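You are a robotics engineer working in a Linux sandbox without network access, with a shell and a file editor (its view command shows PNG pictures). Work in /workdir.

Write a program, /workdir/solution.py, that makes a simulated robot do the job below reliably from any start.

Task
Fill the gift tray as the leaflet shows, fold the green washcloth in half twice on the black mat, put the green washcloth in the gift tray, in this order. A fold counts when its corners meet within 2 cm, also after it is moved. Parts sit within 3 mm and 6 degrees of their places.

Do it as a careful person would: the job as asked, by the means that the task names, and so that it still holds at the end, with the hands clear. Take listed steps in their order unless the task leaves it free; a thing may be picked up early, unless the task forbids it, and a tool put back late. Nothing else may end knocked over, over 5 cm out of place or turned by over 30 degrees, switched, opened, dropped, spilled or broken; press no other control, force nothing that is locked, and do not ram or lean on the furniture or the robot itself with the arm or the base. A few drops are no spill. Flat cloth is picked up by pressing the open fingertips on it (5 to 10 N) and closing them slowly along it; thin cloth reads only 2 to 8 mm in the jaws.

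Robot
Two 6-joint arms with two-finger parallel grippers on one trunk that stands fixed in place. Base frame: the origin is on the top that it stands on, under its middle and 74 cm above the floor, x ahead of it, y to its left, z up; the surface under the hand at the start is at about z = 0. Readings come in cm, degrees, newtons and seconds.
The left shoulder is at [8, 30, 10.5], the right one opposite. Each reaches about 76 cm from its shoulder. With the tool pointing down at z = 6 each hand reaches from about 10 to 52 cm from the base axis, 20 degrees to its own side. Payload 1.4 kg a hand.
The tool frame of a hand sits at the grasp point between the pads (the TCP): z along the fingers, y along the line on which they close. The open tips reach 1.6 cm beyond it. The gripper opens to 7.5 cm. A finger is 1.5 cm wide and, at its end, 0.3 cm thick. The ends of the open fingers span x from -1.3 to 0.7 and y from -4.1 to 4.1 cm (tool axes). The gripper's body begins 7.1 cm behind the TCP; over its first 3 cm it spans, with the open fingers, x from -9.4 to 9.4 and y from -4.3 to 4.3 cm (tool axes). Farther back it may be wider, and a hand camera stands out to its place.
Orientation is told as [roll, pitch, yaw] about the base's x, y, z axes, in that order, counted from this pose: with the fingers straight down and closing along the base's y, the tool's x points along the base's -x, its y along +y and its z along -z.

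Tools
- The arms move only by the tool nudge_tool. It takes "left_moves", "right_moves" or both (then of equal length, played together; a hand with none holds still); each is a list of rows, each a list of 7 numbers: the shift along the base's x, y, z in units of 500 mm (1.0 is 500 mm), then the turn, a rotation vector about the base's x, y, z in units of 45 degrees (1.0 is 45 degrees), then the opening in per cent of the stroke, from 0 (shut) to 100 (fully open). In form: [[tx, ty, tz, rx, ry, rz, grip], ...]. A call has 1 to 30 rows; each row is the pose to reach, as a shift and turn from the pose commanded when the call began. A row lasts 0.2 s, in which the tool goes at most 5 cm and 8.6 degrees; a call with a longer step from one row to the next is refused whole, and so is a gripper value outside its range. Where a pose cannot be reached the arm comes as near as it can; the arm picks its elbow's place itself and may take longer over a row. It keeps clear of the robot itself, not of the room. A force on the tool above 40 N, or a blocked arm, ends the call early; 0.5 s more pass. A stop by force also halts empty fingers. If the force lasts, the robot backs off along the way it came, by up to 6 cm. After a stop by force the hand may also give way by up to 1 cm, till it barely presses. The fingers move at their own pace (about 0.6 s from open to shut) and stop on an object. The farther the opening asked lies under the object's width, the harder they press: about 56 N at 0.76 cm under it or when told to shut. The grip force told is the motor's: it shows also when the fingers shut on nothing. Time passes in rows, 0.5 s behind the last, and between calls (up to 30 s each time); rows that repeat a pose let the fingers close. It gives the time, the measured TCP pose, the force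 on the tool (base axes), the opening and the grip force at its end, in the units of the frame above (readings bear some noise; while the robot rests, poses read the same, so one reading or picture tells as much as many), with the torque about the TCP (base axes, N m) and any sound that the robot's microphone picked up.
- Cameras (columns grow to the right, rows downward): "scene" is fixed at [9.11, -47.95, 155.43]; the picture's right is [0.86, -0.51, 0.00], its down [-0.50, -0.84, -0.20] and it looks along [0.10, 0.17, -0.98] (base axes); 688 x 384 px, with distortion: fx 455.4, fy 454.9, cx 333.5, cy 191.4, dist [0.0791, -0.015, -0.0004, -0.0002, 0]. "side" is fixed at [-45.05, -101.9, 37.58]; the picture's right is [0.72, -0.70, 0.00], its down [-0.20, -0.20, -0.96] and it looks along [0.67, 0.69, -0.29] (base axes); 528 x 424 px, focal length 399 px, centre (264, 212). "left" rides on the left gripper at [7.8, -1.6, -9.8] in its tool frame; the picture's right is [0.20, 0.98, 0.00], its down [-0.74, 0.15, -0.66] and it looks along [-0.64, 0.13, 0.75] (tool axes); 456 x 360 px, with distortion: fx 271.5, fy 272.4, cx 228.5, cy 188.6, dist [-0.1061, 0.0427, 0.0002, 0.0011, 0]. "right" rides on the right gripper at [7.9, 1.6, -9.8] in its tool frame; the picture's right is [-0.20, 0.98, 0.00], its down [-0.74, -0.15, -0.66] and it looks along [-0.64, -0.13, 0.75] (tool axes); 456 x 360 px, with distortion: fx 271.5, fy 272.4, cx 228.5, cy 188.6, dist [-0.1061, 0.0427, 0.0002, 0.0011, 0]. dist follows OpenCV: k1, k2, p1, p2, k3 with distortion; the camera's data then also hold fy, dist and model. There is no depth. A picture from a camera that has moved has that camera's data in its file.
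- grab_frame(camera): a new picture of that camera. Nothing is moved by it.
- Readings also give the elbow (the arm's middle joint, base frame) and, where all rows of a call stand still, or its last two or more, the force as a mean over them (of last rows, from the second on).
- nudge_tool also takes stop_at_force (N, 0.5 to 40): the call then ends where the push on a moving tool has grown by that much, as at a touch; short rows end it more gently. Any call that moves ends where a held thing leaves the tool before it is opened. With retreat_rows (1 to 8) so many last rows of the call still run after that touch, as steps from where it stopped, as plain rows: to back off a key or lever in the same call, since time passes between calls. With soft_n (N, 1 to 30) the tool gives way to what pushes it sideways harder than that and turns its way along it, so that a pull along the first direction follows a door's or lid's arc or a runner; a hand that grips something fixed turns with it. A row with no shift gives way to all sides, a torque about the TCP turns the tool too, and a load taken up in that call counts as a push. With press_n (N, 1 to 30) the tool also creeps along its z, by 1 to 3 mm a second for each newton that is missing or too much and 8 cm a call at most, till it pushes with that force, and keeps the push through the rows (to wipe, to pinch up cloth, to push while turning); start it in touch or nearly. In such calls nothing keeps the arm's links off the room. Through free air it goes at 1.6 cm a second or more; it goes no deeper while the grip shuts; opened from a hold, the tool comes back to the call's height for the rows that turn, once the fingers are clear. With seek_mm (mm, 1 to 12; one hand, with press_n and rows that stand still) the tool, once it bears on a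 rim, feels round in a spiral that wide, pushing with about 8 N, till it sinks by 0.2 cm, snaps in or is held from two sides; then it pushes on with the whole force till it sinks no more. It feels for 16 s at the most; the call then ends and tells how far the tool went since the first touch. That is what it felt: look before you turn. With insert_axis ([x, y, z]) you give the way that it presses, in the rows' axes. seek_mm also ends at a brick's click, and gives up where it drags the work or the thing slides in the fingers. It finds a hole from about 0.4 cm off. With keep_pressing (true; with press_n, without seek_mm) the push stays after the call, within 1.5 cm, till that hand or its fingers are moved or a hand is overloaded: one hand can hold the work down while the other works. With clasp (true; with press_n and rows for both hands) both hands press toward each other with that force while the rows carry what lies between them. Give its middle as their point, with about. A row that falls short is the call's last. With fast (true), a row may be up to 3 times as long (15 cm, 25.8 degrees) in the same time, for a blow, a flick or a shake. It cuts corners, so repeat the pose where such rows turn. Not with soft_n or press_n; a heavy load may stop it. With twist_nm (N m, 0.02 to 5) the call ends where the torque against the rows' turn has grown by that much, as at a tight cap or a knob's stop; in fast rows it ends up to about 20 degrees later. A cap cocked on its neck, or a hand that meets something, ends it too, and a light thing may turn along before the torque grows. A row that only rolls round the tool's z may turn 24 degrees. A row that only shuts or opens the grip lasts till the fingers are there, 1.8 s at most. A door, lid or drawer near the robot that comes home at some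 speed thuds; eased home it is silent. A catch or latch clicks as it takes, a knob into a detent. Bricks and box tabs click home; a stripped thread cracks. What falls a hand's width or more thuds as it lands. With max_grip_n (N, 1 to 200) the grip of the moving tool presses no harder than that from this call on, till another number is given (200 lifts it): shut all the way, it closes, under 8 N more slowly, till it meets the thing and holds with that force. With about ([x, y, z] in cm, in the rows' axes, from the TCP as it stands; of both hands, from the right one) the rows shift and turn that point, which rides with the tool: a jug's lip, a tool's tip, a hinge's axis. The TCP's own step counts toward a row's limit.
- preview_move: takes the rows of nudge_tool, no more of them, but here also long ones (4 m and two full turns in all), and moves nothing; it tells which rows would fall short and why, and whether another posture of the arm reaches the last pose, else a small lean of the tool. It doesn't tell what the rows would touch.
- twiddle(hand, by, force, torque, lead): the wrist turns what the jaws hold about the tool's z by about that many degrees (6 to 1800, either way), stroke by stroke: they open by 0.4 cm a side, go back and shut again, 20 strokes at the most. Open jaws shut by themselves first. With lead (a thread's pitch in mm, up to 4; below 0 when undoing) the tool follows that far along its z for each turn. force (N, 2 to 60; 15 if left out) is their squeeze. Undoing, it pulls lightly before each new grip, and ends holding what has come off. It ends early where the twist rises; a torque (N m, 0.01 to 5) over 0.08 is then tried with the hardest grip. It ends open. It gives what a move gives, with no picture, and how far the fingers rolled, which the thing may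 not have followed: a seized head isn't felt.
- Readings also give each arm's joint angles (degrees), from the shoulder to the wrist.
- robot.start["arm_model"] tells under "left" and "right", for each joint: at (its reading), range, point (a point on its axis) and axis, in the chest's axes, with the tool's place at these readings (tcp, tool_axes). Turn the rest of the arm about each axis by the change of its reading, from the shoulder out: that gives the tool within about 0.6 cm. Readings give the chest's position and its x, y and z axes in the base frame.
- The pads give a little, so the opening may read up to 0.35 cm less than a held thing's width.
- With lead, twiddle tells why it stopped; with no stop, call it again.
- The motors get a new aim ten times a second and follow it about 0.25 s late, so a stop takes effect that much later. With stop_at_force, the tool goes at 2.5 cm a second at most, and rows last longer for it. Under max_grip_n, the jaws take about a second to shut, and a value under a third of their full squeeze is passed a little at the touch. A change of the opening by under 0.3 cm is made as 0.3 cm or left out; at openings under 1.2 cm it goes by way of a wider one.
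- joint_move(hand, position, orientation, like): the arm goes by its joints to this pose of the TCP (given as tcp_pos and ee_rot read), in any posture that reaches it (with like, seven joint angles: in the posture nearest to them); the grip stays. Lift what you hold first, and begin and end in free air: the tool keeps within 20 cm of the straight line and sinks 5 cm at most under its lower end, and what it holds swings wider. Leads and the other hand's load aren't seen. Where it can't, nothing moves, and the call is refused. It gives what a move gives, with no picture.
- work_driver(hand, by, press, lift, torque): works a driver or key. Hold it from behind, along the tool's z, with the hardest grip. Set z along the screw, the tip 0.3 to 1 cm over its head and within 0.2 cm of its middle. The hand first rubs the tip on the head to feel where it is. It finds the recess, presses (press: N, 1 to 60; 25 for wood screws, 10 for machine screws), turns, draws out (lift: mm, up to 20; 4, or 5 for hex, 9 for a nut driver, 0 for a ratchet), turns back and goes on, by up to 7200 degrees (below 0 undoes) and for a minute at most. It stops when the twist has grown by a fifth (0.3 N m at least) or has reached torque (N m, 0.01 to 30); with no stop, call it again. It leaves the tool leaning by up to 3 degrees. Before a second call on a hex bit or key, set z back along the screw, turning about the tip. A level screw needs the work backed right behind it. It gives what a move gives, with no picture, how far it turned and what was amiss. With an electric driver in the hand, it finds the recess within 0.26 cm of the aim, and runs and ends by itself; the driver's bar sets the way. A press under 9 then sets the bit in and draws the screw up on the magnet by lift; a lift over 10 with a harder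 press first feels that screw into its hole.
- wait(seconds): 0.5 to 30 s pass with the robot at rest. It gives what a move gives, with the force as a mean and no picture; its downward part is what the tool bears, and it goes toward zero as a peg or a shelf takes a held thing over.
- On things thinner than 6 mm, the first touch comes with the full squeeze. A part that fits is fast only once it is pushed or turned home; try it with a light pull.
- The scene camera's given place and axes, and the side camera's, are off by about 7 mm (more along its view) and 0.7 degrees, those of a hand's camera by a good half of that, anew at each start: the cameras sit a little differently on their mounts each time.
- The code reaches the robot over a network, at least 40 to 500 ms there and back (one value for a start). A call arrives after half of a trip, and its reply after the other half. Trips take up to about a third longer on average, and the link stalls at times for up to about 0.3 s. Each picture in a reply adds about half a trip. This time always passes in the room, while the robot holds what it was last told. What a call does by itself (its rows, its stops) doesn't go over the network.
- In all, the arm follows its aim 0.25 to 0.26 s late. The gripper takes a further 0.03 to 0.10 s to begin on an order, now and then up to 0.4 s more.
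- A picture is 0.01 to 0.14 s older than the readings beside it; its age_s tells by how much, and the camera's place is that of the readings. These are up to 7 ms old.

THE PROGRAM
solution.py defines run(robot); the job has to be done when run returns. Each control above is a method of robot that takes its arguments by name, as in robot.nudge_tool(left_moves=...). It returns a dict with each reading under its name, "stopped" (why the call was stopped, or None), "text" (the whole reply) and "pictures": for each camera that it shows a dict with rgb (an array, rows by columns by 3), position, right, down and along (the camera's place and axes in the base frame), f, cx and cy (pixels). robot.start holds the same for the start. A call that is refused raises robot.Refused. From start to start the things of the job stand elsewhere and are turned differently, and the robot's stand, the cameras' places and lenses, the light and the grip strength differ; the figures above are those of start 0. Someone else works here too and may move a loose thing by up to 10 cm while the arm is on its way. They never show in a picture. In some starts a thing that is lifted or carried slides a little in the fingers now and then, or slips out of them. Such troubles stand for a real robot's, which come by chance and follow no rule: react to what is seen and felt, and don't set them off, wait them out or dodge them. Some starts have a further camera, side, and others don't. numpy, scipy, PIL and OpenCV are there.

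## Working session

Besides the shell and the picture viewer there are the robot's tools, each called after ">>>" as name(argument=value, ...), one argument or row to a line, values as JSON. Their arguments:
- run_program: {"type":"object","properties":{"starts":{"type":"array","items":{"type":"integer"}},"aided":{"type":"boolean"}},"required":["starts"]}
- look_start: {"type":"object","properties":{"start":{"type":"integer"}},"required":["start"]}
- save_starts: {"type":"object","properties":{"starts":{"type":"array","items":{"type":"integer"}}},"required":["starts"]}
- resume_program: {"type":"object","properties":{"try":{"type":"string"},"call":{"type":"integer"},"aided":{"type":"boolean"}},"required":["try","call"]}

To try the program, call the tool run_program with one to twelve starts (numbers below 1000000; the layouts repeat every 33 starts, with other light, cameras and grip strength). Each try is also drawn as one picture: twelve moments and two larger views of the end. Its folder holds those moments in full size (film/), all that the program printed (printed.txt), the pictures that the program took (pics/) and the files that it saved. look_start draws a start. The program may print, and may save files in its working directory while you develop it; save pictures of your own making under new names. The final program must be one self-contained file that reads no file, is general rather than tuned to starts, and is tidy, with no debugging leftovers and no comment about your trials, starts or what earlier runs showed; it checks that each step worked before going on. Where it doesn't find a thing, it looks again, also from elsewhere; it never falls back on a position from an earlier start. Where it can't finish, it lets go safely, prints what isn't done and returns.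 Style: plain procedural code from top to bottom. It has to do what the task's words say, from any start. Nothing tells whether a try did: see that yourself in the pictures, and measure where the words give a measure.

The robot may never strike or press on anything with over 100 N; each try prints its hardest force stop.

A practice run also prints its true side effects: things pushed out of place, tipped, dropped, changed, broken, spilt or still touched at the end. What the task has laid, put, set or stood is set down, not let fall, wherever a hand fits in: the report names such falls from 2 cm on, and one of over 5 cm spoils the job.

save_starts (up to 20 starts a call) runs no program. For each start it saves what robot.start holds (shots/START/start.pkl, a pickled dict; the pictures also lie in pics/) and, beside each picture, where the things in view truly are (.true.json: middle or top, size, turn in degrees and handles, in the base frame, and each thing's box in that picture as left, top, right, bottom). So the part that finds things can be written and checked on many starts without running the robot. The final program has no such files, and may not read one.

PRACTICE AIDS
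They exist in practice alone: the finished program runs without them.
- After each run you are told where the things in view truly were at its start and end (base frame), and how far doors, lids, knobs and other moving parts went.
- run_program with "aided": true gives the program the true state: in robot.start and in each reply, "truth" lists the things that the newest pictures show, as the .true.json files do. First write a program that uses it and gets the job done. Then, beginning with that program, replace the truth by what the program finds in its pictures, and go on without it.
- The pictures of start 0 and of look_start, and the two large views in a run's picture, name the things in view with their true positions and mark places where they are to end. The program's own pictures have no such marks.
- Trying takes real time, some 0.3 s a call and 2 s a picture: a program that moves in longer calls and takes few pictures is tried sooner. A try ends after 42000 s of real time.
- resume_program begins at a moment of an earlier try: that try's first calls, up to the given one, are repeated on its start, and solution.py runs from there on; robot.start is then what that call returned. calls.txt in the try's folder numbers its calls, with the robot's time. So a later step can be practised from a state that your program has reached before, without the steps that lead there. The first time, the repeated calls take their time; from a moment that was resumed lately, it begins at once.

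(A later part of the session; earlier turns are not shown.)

View /workdir/v/a.png

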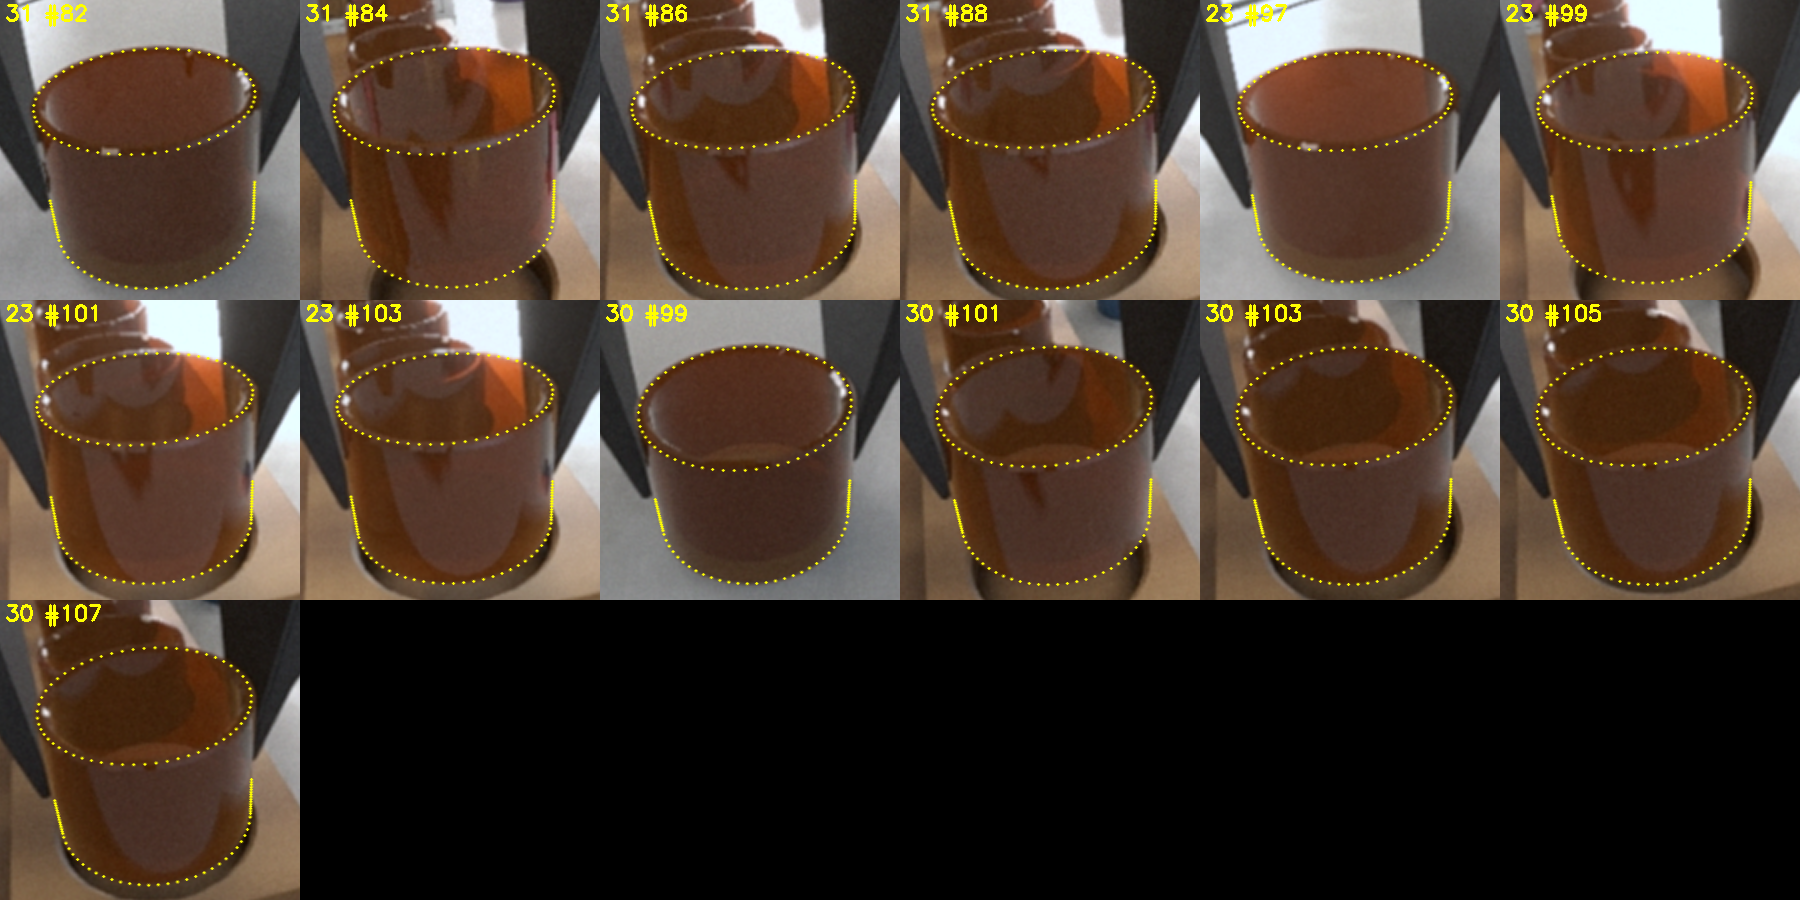

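```bash
cd /workdir && wc -l src/*.py && cat src/a_core.py src/b_fit.py
```

```text
   227 src/a_core.py
   324 src/b_fit.py
   212 src/c_motion.py
   235 src/d_find.py
    46 src/dev.py
    62 src/dev0.py
   138 src/e_survey.py
    36 src/exp.py
   238 src/f_parts.py
   380 src/g_cloth.py
    33 src/w_run.py
    30 src/x1.py
    49 src/x2.py
    73 src/x3.py
    71 src/x4.py
    80 src/x5.py
    12 src/x6.py
    25 src/x7.py
    24 src/x8.py
     0 src/x9.py
    23 src/xlib.py
  2318 total
"""Fill the gift tray, fold the washcloth twice and lay it in the tray.

Lengths are in cm. A pose is a 4 x 4 matrix in the base frame. The arms' readings are
a few degrees off, so every hand picture of the tray or the mat refines a model of that
error, and all poses below are true poses unless they are called 'read'.
"""
from itertools import combinations, permutations, product
from types import SimpleNamespace

import cv2
import numpy as np
from scipy.spatial.transform import Rotation

# The robot.
SIDE = {'left': 1, 'right': -1}
UP = np.array([0.0, 0.0, 1.0])
DOWN = [0, 0, -1]
POINTING_DOWN = np.diag([-1.0, 1.0, -1.0])
SHOULDER_RADIUS, UPPER_ARM, FOREARM, WRIST_LINK = 2.0, 26.4, 25.23, 7.46
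WRIST_CENTRE = np.array([-4.4, 0.0, -16.5])
JOINT_LOW = np.radians([-140, -80, 14, -84, -80, -113])
JOINT_HIGH = np.radians([140, 110, 152, 84, 80, 113])
ELBOW_OFFSET = np.radians(13.75)
OPEN = 7.5
TIP = 1.4
REACH = 68
TABLE_BACK = -9
MAST_RADIUS = 4.8
FOOT_SIZE = np.array([7.5, 20.5, 4.0])

# The things of the job.
TRAY_SIZE = np.array([24.4, 28.4, 2.8])
TRAY_WALL = 0.6
STRIP_EDGE = -6.4
BAY_CENTRE = np.array([0.0, 3.6, 0.6])
BAY_SIZE = np.array([23.2, 20.0, 30.0])
RECESSES = np.array([[x, -10.3, 2.65] for x in (9.0, 3.0, -3.0, -9.0)])
RECESS_RADIUS = 2.59
MAT_SIZE = np.array([31.0, 32.0, 0.3])
LEAFLET_SIZE = np.array([32.0, 44.0, 16.0])
LEAFLET_SLOPE = np.radians(57)
DRAWING_CENTRE, DRAWING_SCALE = np.array([6.55, -10.1, 0.0]), 0.443
CLOTH_SIZE = np.array([28.3, 28.3, 0.6])
CORNER_SIGNS = np.array([[-1, 1, 0], [-1, -1, 0], [1, -1, 0], [1, 1, 0]])
CANDLES = ('blue', 'purple', 'cream', 'pink')
SIZES = {'glass': (2.5, 3.5), **{colour: (2.07, 5.95) for colour in CANDLES}}
WICK, ROUNDING = 0.8, 0.05
GRIP_HEIGHT = {'glass': 3.2, **{colour: 5.2 for colour in CANDLES}}
SEAT_HEIGHT = {'glass': 1.6, **{colour: 2.15 for colour in CANDLES}}
PILE_HEIGHT = {1: 0.6, 2: 1.0, 4: 2.0}
PILE_SIDES = {layers: CLOTH_SIZE[0] / np.array(parts)
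              for layers, parts in ((1, [1, 1, 1, 1]), (2, [1, 2, 1, 2]), (4, [2, 2, 2, 2]))}

# How cloth of one, two and four layers is pinched at an edge.
#   depth, margin: how far in the inner finger stands, and how far out the outer one
#   pile, tilt: how much higher the inner finger stands, and the greatest tilt for that
#   lead: by what share of the stroke the hand runs ahead, since the soft arm lags
#   lean, force, gap: the hand's lean, its push, and the least gap of a good pinch
PINCHES = {
    1: SimpleNamespace(depth=3.2, margin=1.1, pile=0.3, tilt=5, lead=0.12, lean=18, force=7, gap=0.29),
    2: SimpleNamespace(depth=3.6, margin=1.4, pile=0.5, tilt=10, lead=0.0, lean=3, force=7, gap=0.55),
    4: SimpleNamespace(depth=5.2, margin=1.3, pile=1.25, tilt=22, lead=0.05, lean=5, force=4, gap=0.62)}
PINCH_ATTEMPTS = 5
TWIST = 5

# Hue and its spread (degrees), least and greatest saturation, least brightness.
COLOURS = {'glass': (15, 17, 0.2, 2, 0.12), 'wood': (31, 6, 0.32, 2, 0.12),
           'cloth': (135, 45, 0.13, 2, 0.12), 'blue': (212, 14, 0.3, 2, 0.2),
           'purple': (265, 20, 0.25, 2, 0.2), 'pink': (339, 18, 0.2, 2, 0.25),
           'cream': (48, 18, 0.075, 0.3, 0.33)}

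# A part whose place is known better than this is sure; any other is worth a closer look.
SURE = 1.2

# What the pictures refine: name -> how far off it may be at first (cm and radians).
ARM_DOUBT = [1.0, 0.5, 0.5] + list(np.radians([0.4, 1.0, 0.6, 0.8, 0.6, 2.7, 2.2, 2.7]))
MOUNT_DOUBT = [0.4, 0.4, 0.4] + list(np.radians([0.6] * 3))
FIXED_DOUBT = [0.8, 0.8, 0.8] + list(np.radians([0.8] * 3))
PLACE_DOUBT = [2.5, 2.5, np.radians(4)]
DOUBT = {'left': ARM_DOUBT, 'right': ARM_DOUBT,
         'left camera': MOUNT_DOUBT, 'right camera': MOUNT_DOUBT,
         'scene camera': FIXED_DOUBT, 'side camera': FIXED_DOUBT,
         'tray': PLACE_DOUBT, 'mat': PLACE_DOUBT}
PLAY = [0.12, 0.12, 0.12] + list(np.radians([0.3] * 3))
SLOT = {name: np.arange(end - len(DOUBT[name]), end)
        for name, end in zip(DOUBT, np.cumsum([len(d) for d in DOUBT.values()]))}

state = SimpleNamespace()


class GiveUp(Exception):
    """A step cannot be finished."""


# ---------------------------------------------------------------- poses and kinematics

def unit(vectors):
    return vectors / np.maximum(np.linalg.norm(vectors, axis=-1, keepdims=True), 1e-9)


def make_pose(position, rotation):
    shape = np.broadcast_shapes(np.shape(position)[:-1], np.shape(rotation)[:-2])
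    pose = np.zeros(shape + (4, 4))
    pose[..., :3, :3], pose[..., :3, 3], pose[..., 3, 3] = rotation, position, 1.0
    return pose


def small_pose(six):
    return make_pose(six[:3], cv2.Rodrigues(np.array(six[3:], float))[0])


def flat_pose(place):
    return small_pose([place[0], place[1], 0.0, 0.0, 0.0, place[2]])


def tool_pose(position, yaw=0.0, lean=0.0):
    """The hand faces along yaw, camera behind; lean tips the fingers forward (degrees)."""
    angles = np.stack(np.broadcast_arrays(yaw, np.negative(lean)), -1)
    turn = Rotation.from_euler('ZY', angles, degrees=True).as_matrix()
    return make_pose(position, turn @ POINTING_DOWN)


def shifted(pose, shift):
    return make_pose(pose[..., :3, 3] + shift, pose[..., :3, :3])


def apply(pose, points):
    return np.asarray(points) @ np.swapaxes(pose[..., :3, :3], -1, -2) + (
        pose[:3, 3] if pose.ndim == 2 else pose[..., None, :3, 3])


def turn_between(first, second):
    """Rotation vector in degrees that takes the first pose to the second."""
    turn = second[..., :3, :3] @ np.swapaxes(first[..., :3, :3], -1, -2)
    return Rotation.from_matrix(turn).as_rotvec(degrees=True)


def arm_plane(swing):
    """The outward and the sideways direction of an arm that is swung by this angle."""
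    zero = np.zeros_like(swing)
    return (np.stack([np.cos(swing), np.sin(swing), zero], -1),
            np.stack([-np.sin(swing), np.cos(swing), zero], -1))


def tilted(outward, angle):
    return outward * np.sin(angle)[..., None] + UP * np.cos(angle)[..., None]


def joints_of(hand, pose):
    """Swing, shoulder, elbow, wrist pitch, wrist yaw and roll; the elbow is 0 out of reach."""
    tool_x, tool_z = pose[..., :3, 0], pose[..., :3, 2]
    wrist = pose[..., :3, 3] + pose[..., :3, :3] @ WRIST_CENTRE - state.base[hand]
    swing = np.arctan2(wrist[..., 1], wrist[..., 0])
    outward, sideways = arm_plane(swing)
    pitch = np.arctan2((tool_z * outward).sum(-1), tool_z[..., 2]) % (2 * np.pi)
    out = (wrist * outward).sum(-1) - SHOULDER_RADIUS - WRIST_LINK * np.sin(pitch)
    high = wrist[..., 2] - WRIST_LINK * np.cos(pitch)
    cosine = (out ** 2 + high ** 2 - UPPER_ARM ** 2 - FOREARM ** 2) / (2 * UPPER_ARM * FOREARM)
    elbow = np.arccos(np.clip(cosine, -1, 1))
    shoulder = np.arctan2(out, high) - np.arctan2(FOREARM * np.sin(elbow),
                                                  UPPER_ARM + FOREARM * np.cos(elbow))
    unrolled = tilted(outward, pitch + np.pi / 2)
    roll = np.arctan2((tool_x * np.cross(tool_z, unrolled)).sum(-1), (tool_x * unrolled).sum(-1))
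    return np.stack([swing, shoulder, elbow, pitch - shoulder - elbow - ELBOW_OFFSET,
                     np.arcsin(np.clip((tool_z * sideways).sum(-1), -1, 1)), roll], -1)


def arm_points(hand, joints):
    """Shoulder, elbow, wrist pitch axis and wrist centre."""
    outward = arm_plane(joints[..., 0])[0]
    forearm = joints[..., 1] + joints[..., 2]
    shoulder = state.base[hand] + SHOULDER_RADIUS * outward
    elbow = shoulder + UPPER_ARM * tilted(outward, joints[..., 1])
    wrist = elbow + FOREARM * tilted(outward, forearm)
    return shoulder, elbow, wrist, wrist + WRIST_LINK * tilted(
        outward, forearm + joints[..., 3] + ELBOW_OFFSET)


def pose_from(hand, joints):
    outward, sideways = arm_plane(joints[..., 0])
    pitch = joints[..., 1:4].sum(-1) + ELBOW_OFFSET
    yaw, roll = joints[..., 4:5], joints[..., 5:6]
    tool_z = tilted(outward, pitch) * np.cos(yaw) + sideways * np.sin(yaw)
    unrolled = tilted(outward, pitch + np.pi / 2)
    tool_x = unrolled * np.cos(roll) + np.cross(tool_z, unrolled) * np.sin(roll)
    rotation = np.stack([tool_x, np.cross(tool_z, tool_x), tool_z], -1)
    return make_pose(arm_points(hand, joints)[3] - rotation @ WRIST_CENTRE, rotation)


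def stand_error(hand, error):
    """The first five of an arm's errors shift and tilt its stand; the rest offset its joints."""
    foot = make_pose(state.base[hand] * [1, 1, 0], np.eye(3))
    return foot @ small_pose(np.r_[error[:5], 0.0]) @ np.linalg.inv(foot)


def true_from_read(hand, read, error):
    return stand_error(hand, error) @ pose_from(hand, joints_of(hand, read) + error[5:])


def read_joints(hand, pose):
    error = known(hand)
    return joints_of(hand, np.linalg.inv(stand_error(hand, error)) @ pose) - error[5:]


def reachable(hand, pose):
    joints = read_joints(hand, pose)
    return ((joints > JOINT_LOW) & (joints < JOINT_HIGH)).all(-1)


def known(name):
    return state.estimate[SLOT[name]]


def read_pose(hand):
    angles = state.reading[hand + '_ee_rot']
    turn = Rotation.from_euler('xyz', angles, degrees=True).as_matrix()
    return make_pose(state.reading[hand + '_tcp_pos'], turn @ POINTING_DOWN)


def hand_pose(hand):
    return true_from_read(hand, read_pose(hand), known(hand))


def finger_gap(hand):
    return state.reading[hand + '_finger_gap']


# ---------------------------------------------------------------- pictures

def given_pose(picture):
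    return make_pose(picture['position'],
                     np.column_stack([picture['right'], picture['down'], picture['along']]))


def make_view(camera, picture):
    """A picture with its lens, its best known pose, and which pixels the hand hides."""
    rgb = np.asarray(picture['rgb'], np.float32)[..., :3]
    lens = np.array([[picture['f'], 0, picture['cx']],
                     [0, picture.get('fy', picture['f']), picture['cy']], [0, 0, 1.0]])
    view = SimpleNamespace(camera=camera, rgb=rgb * white_balance(camera, rgb), lens=lens,
                           dist=np.array(picture.get('dist', np.zeros(5)), float),
                           given=given_pose(picture), hidden=np.zeros(rgb.shape[:2], np.uint8))
    view.hsv = cv2.cvtColor(cv2.GaussianBlur(view.rgb, (0, 0), 0.7) / 255, cv2.COLOR_RGB2HSV)
    if camera in SIDE:
        view.read = view.given @ np.linalg.inv(state.mount[camera])
        view.gap = finger_gap(camera)
        for hull in hand_hulls(view.gap):
            cover(view.hidden, view, apply(np.linalg.inv(camera_in_tool(camera)), hull), 5)
    view.pose = camera_pose(view, state.estimate, np.zeros(6))
    return view


def look(camera):
    return make_view(camera, state.robot.grab_frame(camera=camera)['pictures'][camera])


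def white_balance(camera, rgb):
    """Channel gains that make the table grey, from all of this camera's pictures so far."""
    pixels = cv2.blur(rgb, (5, 5))[::6, ::6].reshape(-1, 3)
    high, low = pixels.max(1), pixels.min(1)
    grey = pixels[(low > 0.72 * high) & (low > 90) & (high < 245)]
    state.greys[camera] = np.vstack([state.greys.get(camera, np.ones((1, 3))), grey])[-20000:]
    greys = state.greys[camera]
    return np.median(greys.mean(1, keepdims=True) / greys, 0).astype(np.float32)


def camera_in_tool(hand, estimate=None):
    estimate = state.estimate if estimate is None else estimate
    return state.mount[hand] @ small_pose(estimate[SLOT[hand + ' camera']])


def camera_pose(view, estimate, play):
    if view.camera not in SIDE:
        return view.given @ small_pose(estimate[SLOT[view.camera + ' camera']] + 0.1 * play)
    tool = true_from_read(view.camera, view.read, estimate[SLOT[view.camera]])
    return tool @ small_pose(play) @ camera_in_tool(view.camera, estimate)


def tool_in(view):
    """Where the hand truly was when its camera took this picture."""
    return view.pose @ np.linalg.inv(camera_in_tool(view.camera))


def project(view, points):
    """Pixels of points given in the camera's frame; far off the picture if out of view."""
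    flat = np.clip(points[..., :2] / np.maximum(points[..., 2:], 0.05), -30, 30)
    x, y = flat[..., 0], flat[..., 1]
    k1, k2, p1, p2, k3 = view.dist
    r2 = np.minimum(x * x + y * y, 2.0)
    gain = 1 + r2 * (k1 + r2 * (k2 + r2 * k3))
    bent = np.stack([x * gain + 2 * p1 * x * y + p2 * (r2 + 2 * x * x),
                     y * gain + 2 * p2 * x * y + p1 * (r2 + 2 * y * y)], -1)
    return bent * view.lens[[0, 1], [0, 1]] + view.lens[:2, 2]


def pixels_of(view, points):
    return project(view, (np.asarray(points) - view.pose[:3, 3]) @ view.pose[:3, :3])


def rays_of(view, pixels):
    flat = cv2.undistortPoints(np.array(pixels, float).reshape(-1, 1, 2), view.lens, view.dist)
    return unit(np.column_stack([flat[:, 0], np.ones(len(flat))]) @ view.pose[:3, :3].T)


def sample(image, pixels, outside=0.0):
    where = pixels.reshape(len(pixels), -1, 2).astype(np.float32)
    values = cv2.remap(image, where, None, cv2.INTER_LINEAR, borderValue=(outside,) * 4)
    return values.reshape(pixels.shape[:-1] + image.shape[2:])


def in_sight(view, pixels):
    return sample(view.hidden.astype(np.float32), pixels, 1.0) < 0.01


def cover(mask, view, points, margin):
    """Marks the outline of a convex body, given in the camera's frame."""
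    between = (points[:, None] + points) / 2
    outline = cv2.convexHull(project(view, between.reshape(-1, 3)).round().astype(np.int32))
    cv2.fillConvexPoly(mask, outline, 1)
    if margin:
        cv2.polylines(mask, [outline], True, 1, 2 * margin)


def hand_hulls(gap):
    """Convex pieces of the fingers and the palm, in the tool's frame."""
    tip = [[0.7, 0, 1.4], [-0.6, 0, 1.4], [0.7, 0.3, 1.4], [0.8, 0.7, -1.4], [0.8, 0, -2.2],
           [-3.3, 0, -2.2]]
    root = [[0.8, 0.7, -1.4], [0.8, 0, -1.4], [-3.3, 0, -2.2], [0.9, 2.2, -4.9], [0.9, 2.0, -6.8],
            [0.9, 0, -6.8], [-6, 0, -4.6], [-9.4, 0, -5.6], [-9.4, 2.0, -6.8]]
    palm = [[x, y, z] for x in (-9, 0.3) for y in (-5, 5) for z in (-6.8, -9)]
    return [(np.array(piece) + [0, gap / 2, 0]) * [1, side, 1]
            for piece in (tip, root) for side in (1, -1)] + [np.array(palm)]


# ---------------------------------------------------------------- fitting edges
# An outline is an array with a row for each edge point: its place, the edge's direction,
# the direction across it, and the mix of red, green and blue that grows along the latter.

BRIGHTER = np.array([0.3, 0.5, 0.2])
LESS_BROWN = np.array([-0.5, 0.0, 1.0])


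def straight_edge(first, last, across, tint, count):
    points = np.linspace(first, last, 2 * count + 1)[1::2]
    rest = np.array([unit(points[-1] - points[0]), across, tint])
    return np.concatenate([points[:, None], np.tile(rest, (count, 1, 1))], 1)


def round_edge(centre, radius, tint, count):
    outward, sideways = arm_plane(np.linspace(0, 2 * np.pi, count, endpoint=False))
    return np.stack([centre + radius * outward, sideways, outward, np.tile(tint, (count, 1))], 1)


def box_edge(size, eye, tint):
    """The outline of a flat box as seen from the eye."""
    edges = []
    for outward, sideways in zip(*arm_plane(np.arange(4) * np.pi / 2)):
        middle, half = outward * size / 2, sideways * size * 0.485
        if (eye - middle) @ outward < 0:
            middle = middle + UP * size[2]
        edges.append(straight_edge(middle - half, middle + half, outward, tint, 48))
    return np.concatenate(edges)


def placed(pose, outline):
    moved = outline.copy()
    moved[:, :3] = outline[:, :3] @ pose[:3, :3].T
    moved[:, 0] += pose[:3, 3]
    return moved


def in_picture(view, outline):
    """Pixels of an outline given in the camera's frame, and the directions across it."""
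    pixels = project(view, outline[:, 0])
    along = unit(project(view, outline[:, 0] + 0.01 * outline[:, 1]) - pixels)
    across = along[:, ::-1] * [-1, 1]
    outward = project(view, outline[:, 0] + 0.01 * outline[:, 2]) - pixels
    return pixels, across * np.sign((across * outward).sum(1))[:, None]


def find_edges(image, pixels, across, tint, reach):
    """How far across from each pixel the steepest rise lies, and how steep it is."""
    steps = np.arange(-reach - 1, reach + 1.01, 0.5)
    along = across[:, ::-1] * [-1, 1]
    line = pixels[:, None] + steps[:, None] * across[:, None]
    colours = sum(sample(image, line + side * along[:, None]) for side in (-1.5, 0, 1.5)) / 3
    profile = (colours * tint[:, None]).sum(-1)
    slope = profile[:, 2:] - profile[:, :-2]
    best = np.clip(slope.argmax(1), 1, slope.shape[1] - 2)
    before, peak, after = (slope[np.arange(len(best)), best + k] for k in (-1, 0, 1))
    fine = (before - after) / np.minimum(2 * (before - 2 * peak + after), -1e-9)
    return steps[best + 1] + 0.5 * np.clip(fine, -1, 1), peak


def sweep_edges(view, pixels, across, tint, reach):
    """The shift and roll of the picture that best lays all points on edges, as their offsets."""
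    soft = cv2.GaussianBlur(view.rgb, (0, 0), 1 + reach / 20)
    free = (1 - view.hidden)[..., None]
    slope_x, slope_y = np.gradient(soft, axis=1) * free, np.gradient(soft, axis=0) * free
    steps = np.linspace(-reach, reach, 25)
    shifts = np.stack(np.meshgrid(steps, steps), -1).reshape(-1, 1, 2)
    rolled = (pixels - pixels.mean(0))[:, ::-1] * [-1, 1]
    best_score, best = -np.inf, None
    for roll in np.radians(np.arange(-6, 6.1, 2)):
        moves = shifts + roll * rolled
        slope = (sample(slope_x, pixels + moves) * across[:, :1]
                 + sample(slope_y, pixels + moves) * across[:, 1:])
        score = np.clip((slope * tint).sum(-1), -2, 2).sum(1)
        if score.max() > best_score:
            best_score, best = score.max(), moves[score.argmax()]
    return (best * across).sum(1)


def fit_outline(view, outline_for, guess, doubt, reaches, sweep=0, image=None, start=None):
    """Finds the values that lay outline_for(values), in the camera's frame, on the edges.

    Returns the values, their covariance, and how many of the points in sight fit.
    """
    image = cv2.GaussianBlur(view.rgb if image is None else image, (0, 0), 0.7)
    values, prior = guess if start is None else start, np.linalg.inv(doubt)
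    for stage, reach in enumerate(([reaches[0]] if sweep else []) + list(reaches)):
        outline = outline_for(values)
        pixels, across = in_picture(view, outline)
        seen = in_sight(view, pixels)
        if seen.sum() < 8:
            return SimpleNamespace(values=guess, doubt=doubt, count=0, share=0.0)
        pixels, across, tint = pixels[seen], across[seen], outline[seen, 3]
        if sweep and stage == 0:
            offsets, trust = sweep_edges(view, pixels, across, tint, sweep), 1.0
        else:
            offsets, slope = find_edges(image, pixels, across, tint, reach)
            trust = np.clip((slope - 1) / 5, 0, 1) * in_sight(view, pixels + offsets[:, None] * across)
        effect = np.column_stack([
            ((project(view, outline_for(values + step)[seen, 0]) - pixels) * across).sum(1) / 1e-5
            for step in 1e-5 * np.eye(len(values))])
        change, width = np.zeros(len(values)), reach / 3
        for _ in range(5):
            weight = trust / (1 + ((offsets - effect @ change) / width) ** 2) / (2 * width) ** 2
            normal = effect.T @ (effect * weight[:, None]) + prior
            change = np.linalg.solve(normal, effect.T @ (weight * offsets) - prior @ (values - guess))
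        values = values + change
    fits = (abs(offsets - effect @ change) < 1.0) & (trust > 0.2)
    return SimpleNamespace(values=values, doubt=np.linalg.inv(normal), count=fits.sum(),
                           share=fits.mean())


# ---------------------------------------------------------------- calibration

def absorb(slots, fit):
    """Takes a fit of these slots of the estimate over, and what follows for the others."""
    count = len(slots)
    gain = state.doubt[:, slots] @ np.linalg.inv(state.doubt[np.ix_(slots, slots)])
    state.estimate = state.estimate + gain @ (fit.values[:count] - state.estimate[slots])
    doubt = state.doubt - gain @ (state.doubt[np.ix_(slots, slots)] - fit.doubt[:count, :count]) @ gain.T
    state.doubt = (doubt + doubt.T) / 2


def finger_outline(gap):
    """Those edges of the fingers that the hand's camera sees against the background."""
    pieces = [([0.678, 0.299, 1.18], [0.775, 0.661, -1.32], [0, 1, 0], 10),
              ([0.784, 0.768, -1.67], [0.836, 1.9, -4.52], [0, 1, 0], 12),
              ([-0.75, 0, 1.17], [-3.1, 0, -2.03], [0, -1, 0], 12),
              ([0.45, 0, 1.38], [-0.35, 0, 1.41], [0, -1, 0], 4),
              ([0.67, 0.11, 1.38], [0.67, 0.16, 1.38], [0, 0, 1], 2)]
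    edges = []
    for side in (1, -1):
        for first, last, across, count in pieces:
            first, last = ((np.array(end) + [0, gap / 2, 0]) * [1, side, 1] for end in (first, last))
            edges.append(straight_edge(first, last, np.array(across) * [1, side, 1], BRIGHTER, count))
    return np.concatenate(edges)


def register_fingers(view):
    """Finds from the open fingers' outline how the camera sits on the hand."""
    hand, outline = view.camera, finger_outline(view.gap)
    slots = SLOT[hand + ' camera']
    bare = SimpleNamespace(**{**vars(view), 'hidden': np.zeros_like(view.hidden)})
    fit = fit_outline(
        bare, lambda mount: placed(np.linalg.inv(state.mount[hand] @ small_pose(mount)), outline),
        state.estimate[slots], state.doubt[np.ix_(slots, slots)], (25, 16, 10, 6, 3, 2, 2),
        image=np.repeat(view.rgb.max(2, keepdims=True), 3, 2))
    if fit.share > 0.7:
        absorb(slots, fit)
    return fit.share > 0.7


def tray_outline(eye):
    half = TRAY_SIZE[0] / 2 - TRAY_WALL
    edges = [box_edge(TRAY_SIZE, eye, LESS_BROWN)]
    if eye[1] < STRIP_EDGE:
        edges.append(straight_edge([-half, STRIP_EDGE, TRAY_SIZE[2]], [half, STRIP_EDGE, TRAY_SIZE[2]],
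                                   [0, -1, 0], BRIGHTER, 40))
    for centre, glass in zip(RECESSES, state.seated):
        if glass is None:
            rim = round_edge(centre, RECESS_RADIUS, BRIGHTER, 40)
            to_eye = eye - rim[:, 0]
            edges.append(rim[(to_eye * rim[:, 2]).sum(1) < 0.9 * to_eye[:, 2]])
    return np.concatenate(edges)


def register(view):
    """Refines the view's pose and the whole estimate by the tray's and the mat's edges."""
    names = [view.camera + ' camera', 'tray', 'mat'] + [view.camera] * (view.camera in SIDE)
    slots = np.concatenate([SLOT[name] for name in names])
    eye = {name: apply(np.linalg.inv(flat_pose(known(name))), view.pose[:3, 3]) for name in ('tray', 'mat')}
    outlines = {'tray': tray_outline(eye['tray']), 'mat': box_edge(MAT_SIZE, eye['mat'], BRIGHTER)}

    def outline_for(values):
        estimate = state.estimate.copy()
        estimate[slots] = values[:-6]
        into_camera = np.linalg.inv(camera_pose(view, estimate, values[-6:]))
        return np.concatenate([placed(into_camera @ flat_pose(estimate[SLOT[name]]), outline)
                               for name, outline in outlines.items()])

    doubt = np.diag(np.r_[np.zeros(len(slots)), np.square(PLAY)])
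    doubt[:-6, :-6] = state.doubt[np.ix_(slots, slots)]
    guess, bare = np.r_[state.estimate[slots], np.zeros(6)], without(view, state.parts)
    sweep, known_before = 45 if view.camera in SIDE else 8, view.camera in state.registered
    draws = np.random.default_rng(0).multivariate_normal(guess, doubt, 1 if known_before else 8)
    fit = None
    for start, reach in [(guess, 0)] * known_before + [(start, sweep) for start in [guess, *draws]]:
        tried = fit_outline(bare, outline_for, guess, doubt, (12, 9, 6, 4, 2.5, 2, 2), reach, start=start)
        if fit is None or tried.count >= 40 and tried.count * tried.share > 1.1 * fit.count * fit.share:
            fit, enough = tried, 40 if reach else 20
        if fit.share > 0.82 or fit.count <= 40 * fit.share:
            break
    view.fit = fit
    if fit.count < enough or fit.share < 0.62:
        return False
    absorb(slots, fit)
    state.registered.add(view.camera)
    view.pose = camera_pose(view, state.estimate, fit.values[-6:])
    return True


def start_up(robot):
    start = robot.start
    state.robot, state.reading = robot, start
    state.base = {hand: np.r_[start['arm_model'][hand]['point'][0][:2], 0.0] + start['chest position']
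                  for hand in SIDE}
    state.mount = {hand: np.linalg.inv(read_pose(hand)) @ given_pose(start['pictures'][hand])
                   for hand in SIDE}
    state.home = {hand: read_pose(hand) for hand in SIDE}
    state.opening = {hand: finger_gap(hand) for hand in SIDE}
    state.doubt = np.diag(np.square(np.concatenate(list(DOUBT.values()))))
    state.estimate = np.zeros(len(state.doubt))
    state.greys, state.registered = {}, set()
    state.parts, state.leaflet = [], None
    state.seated = [None] * len(RECESSES)
```

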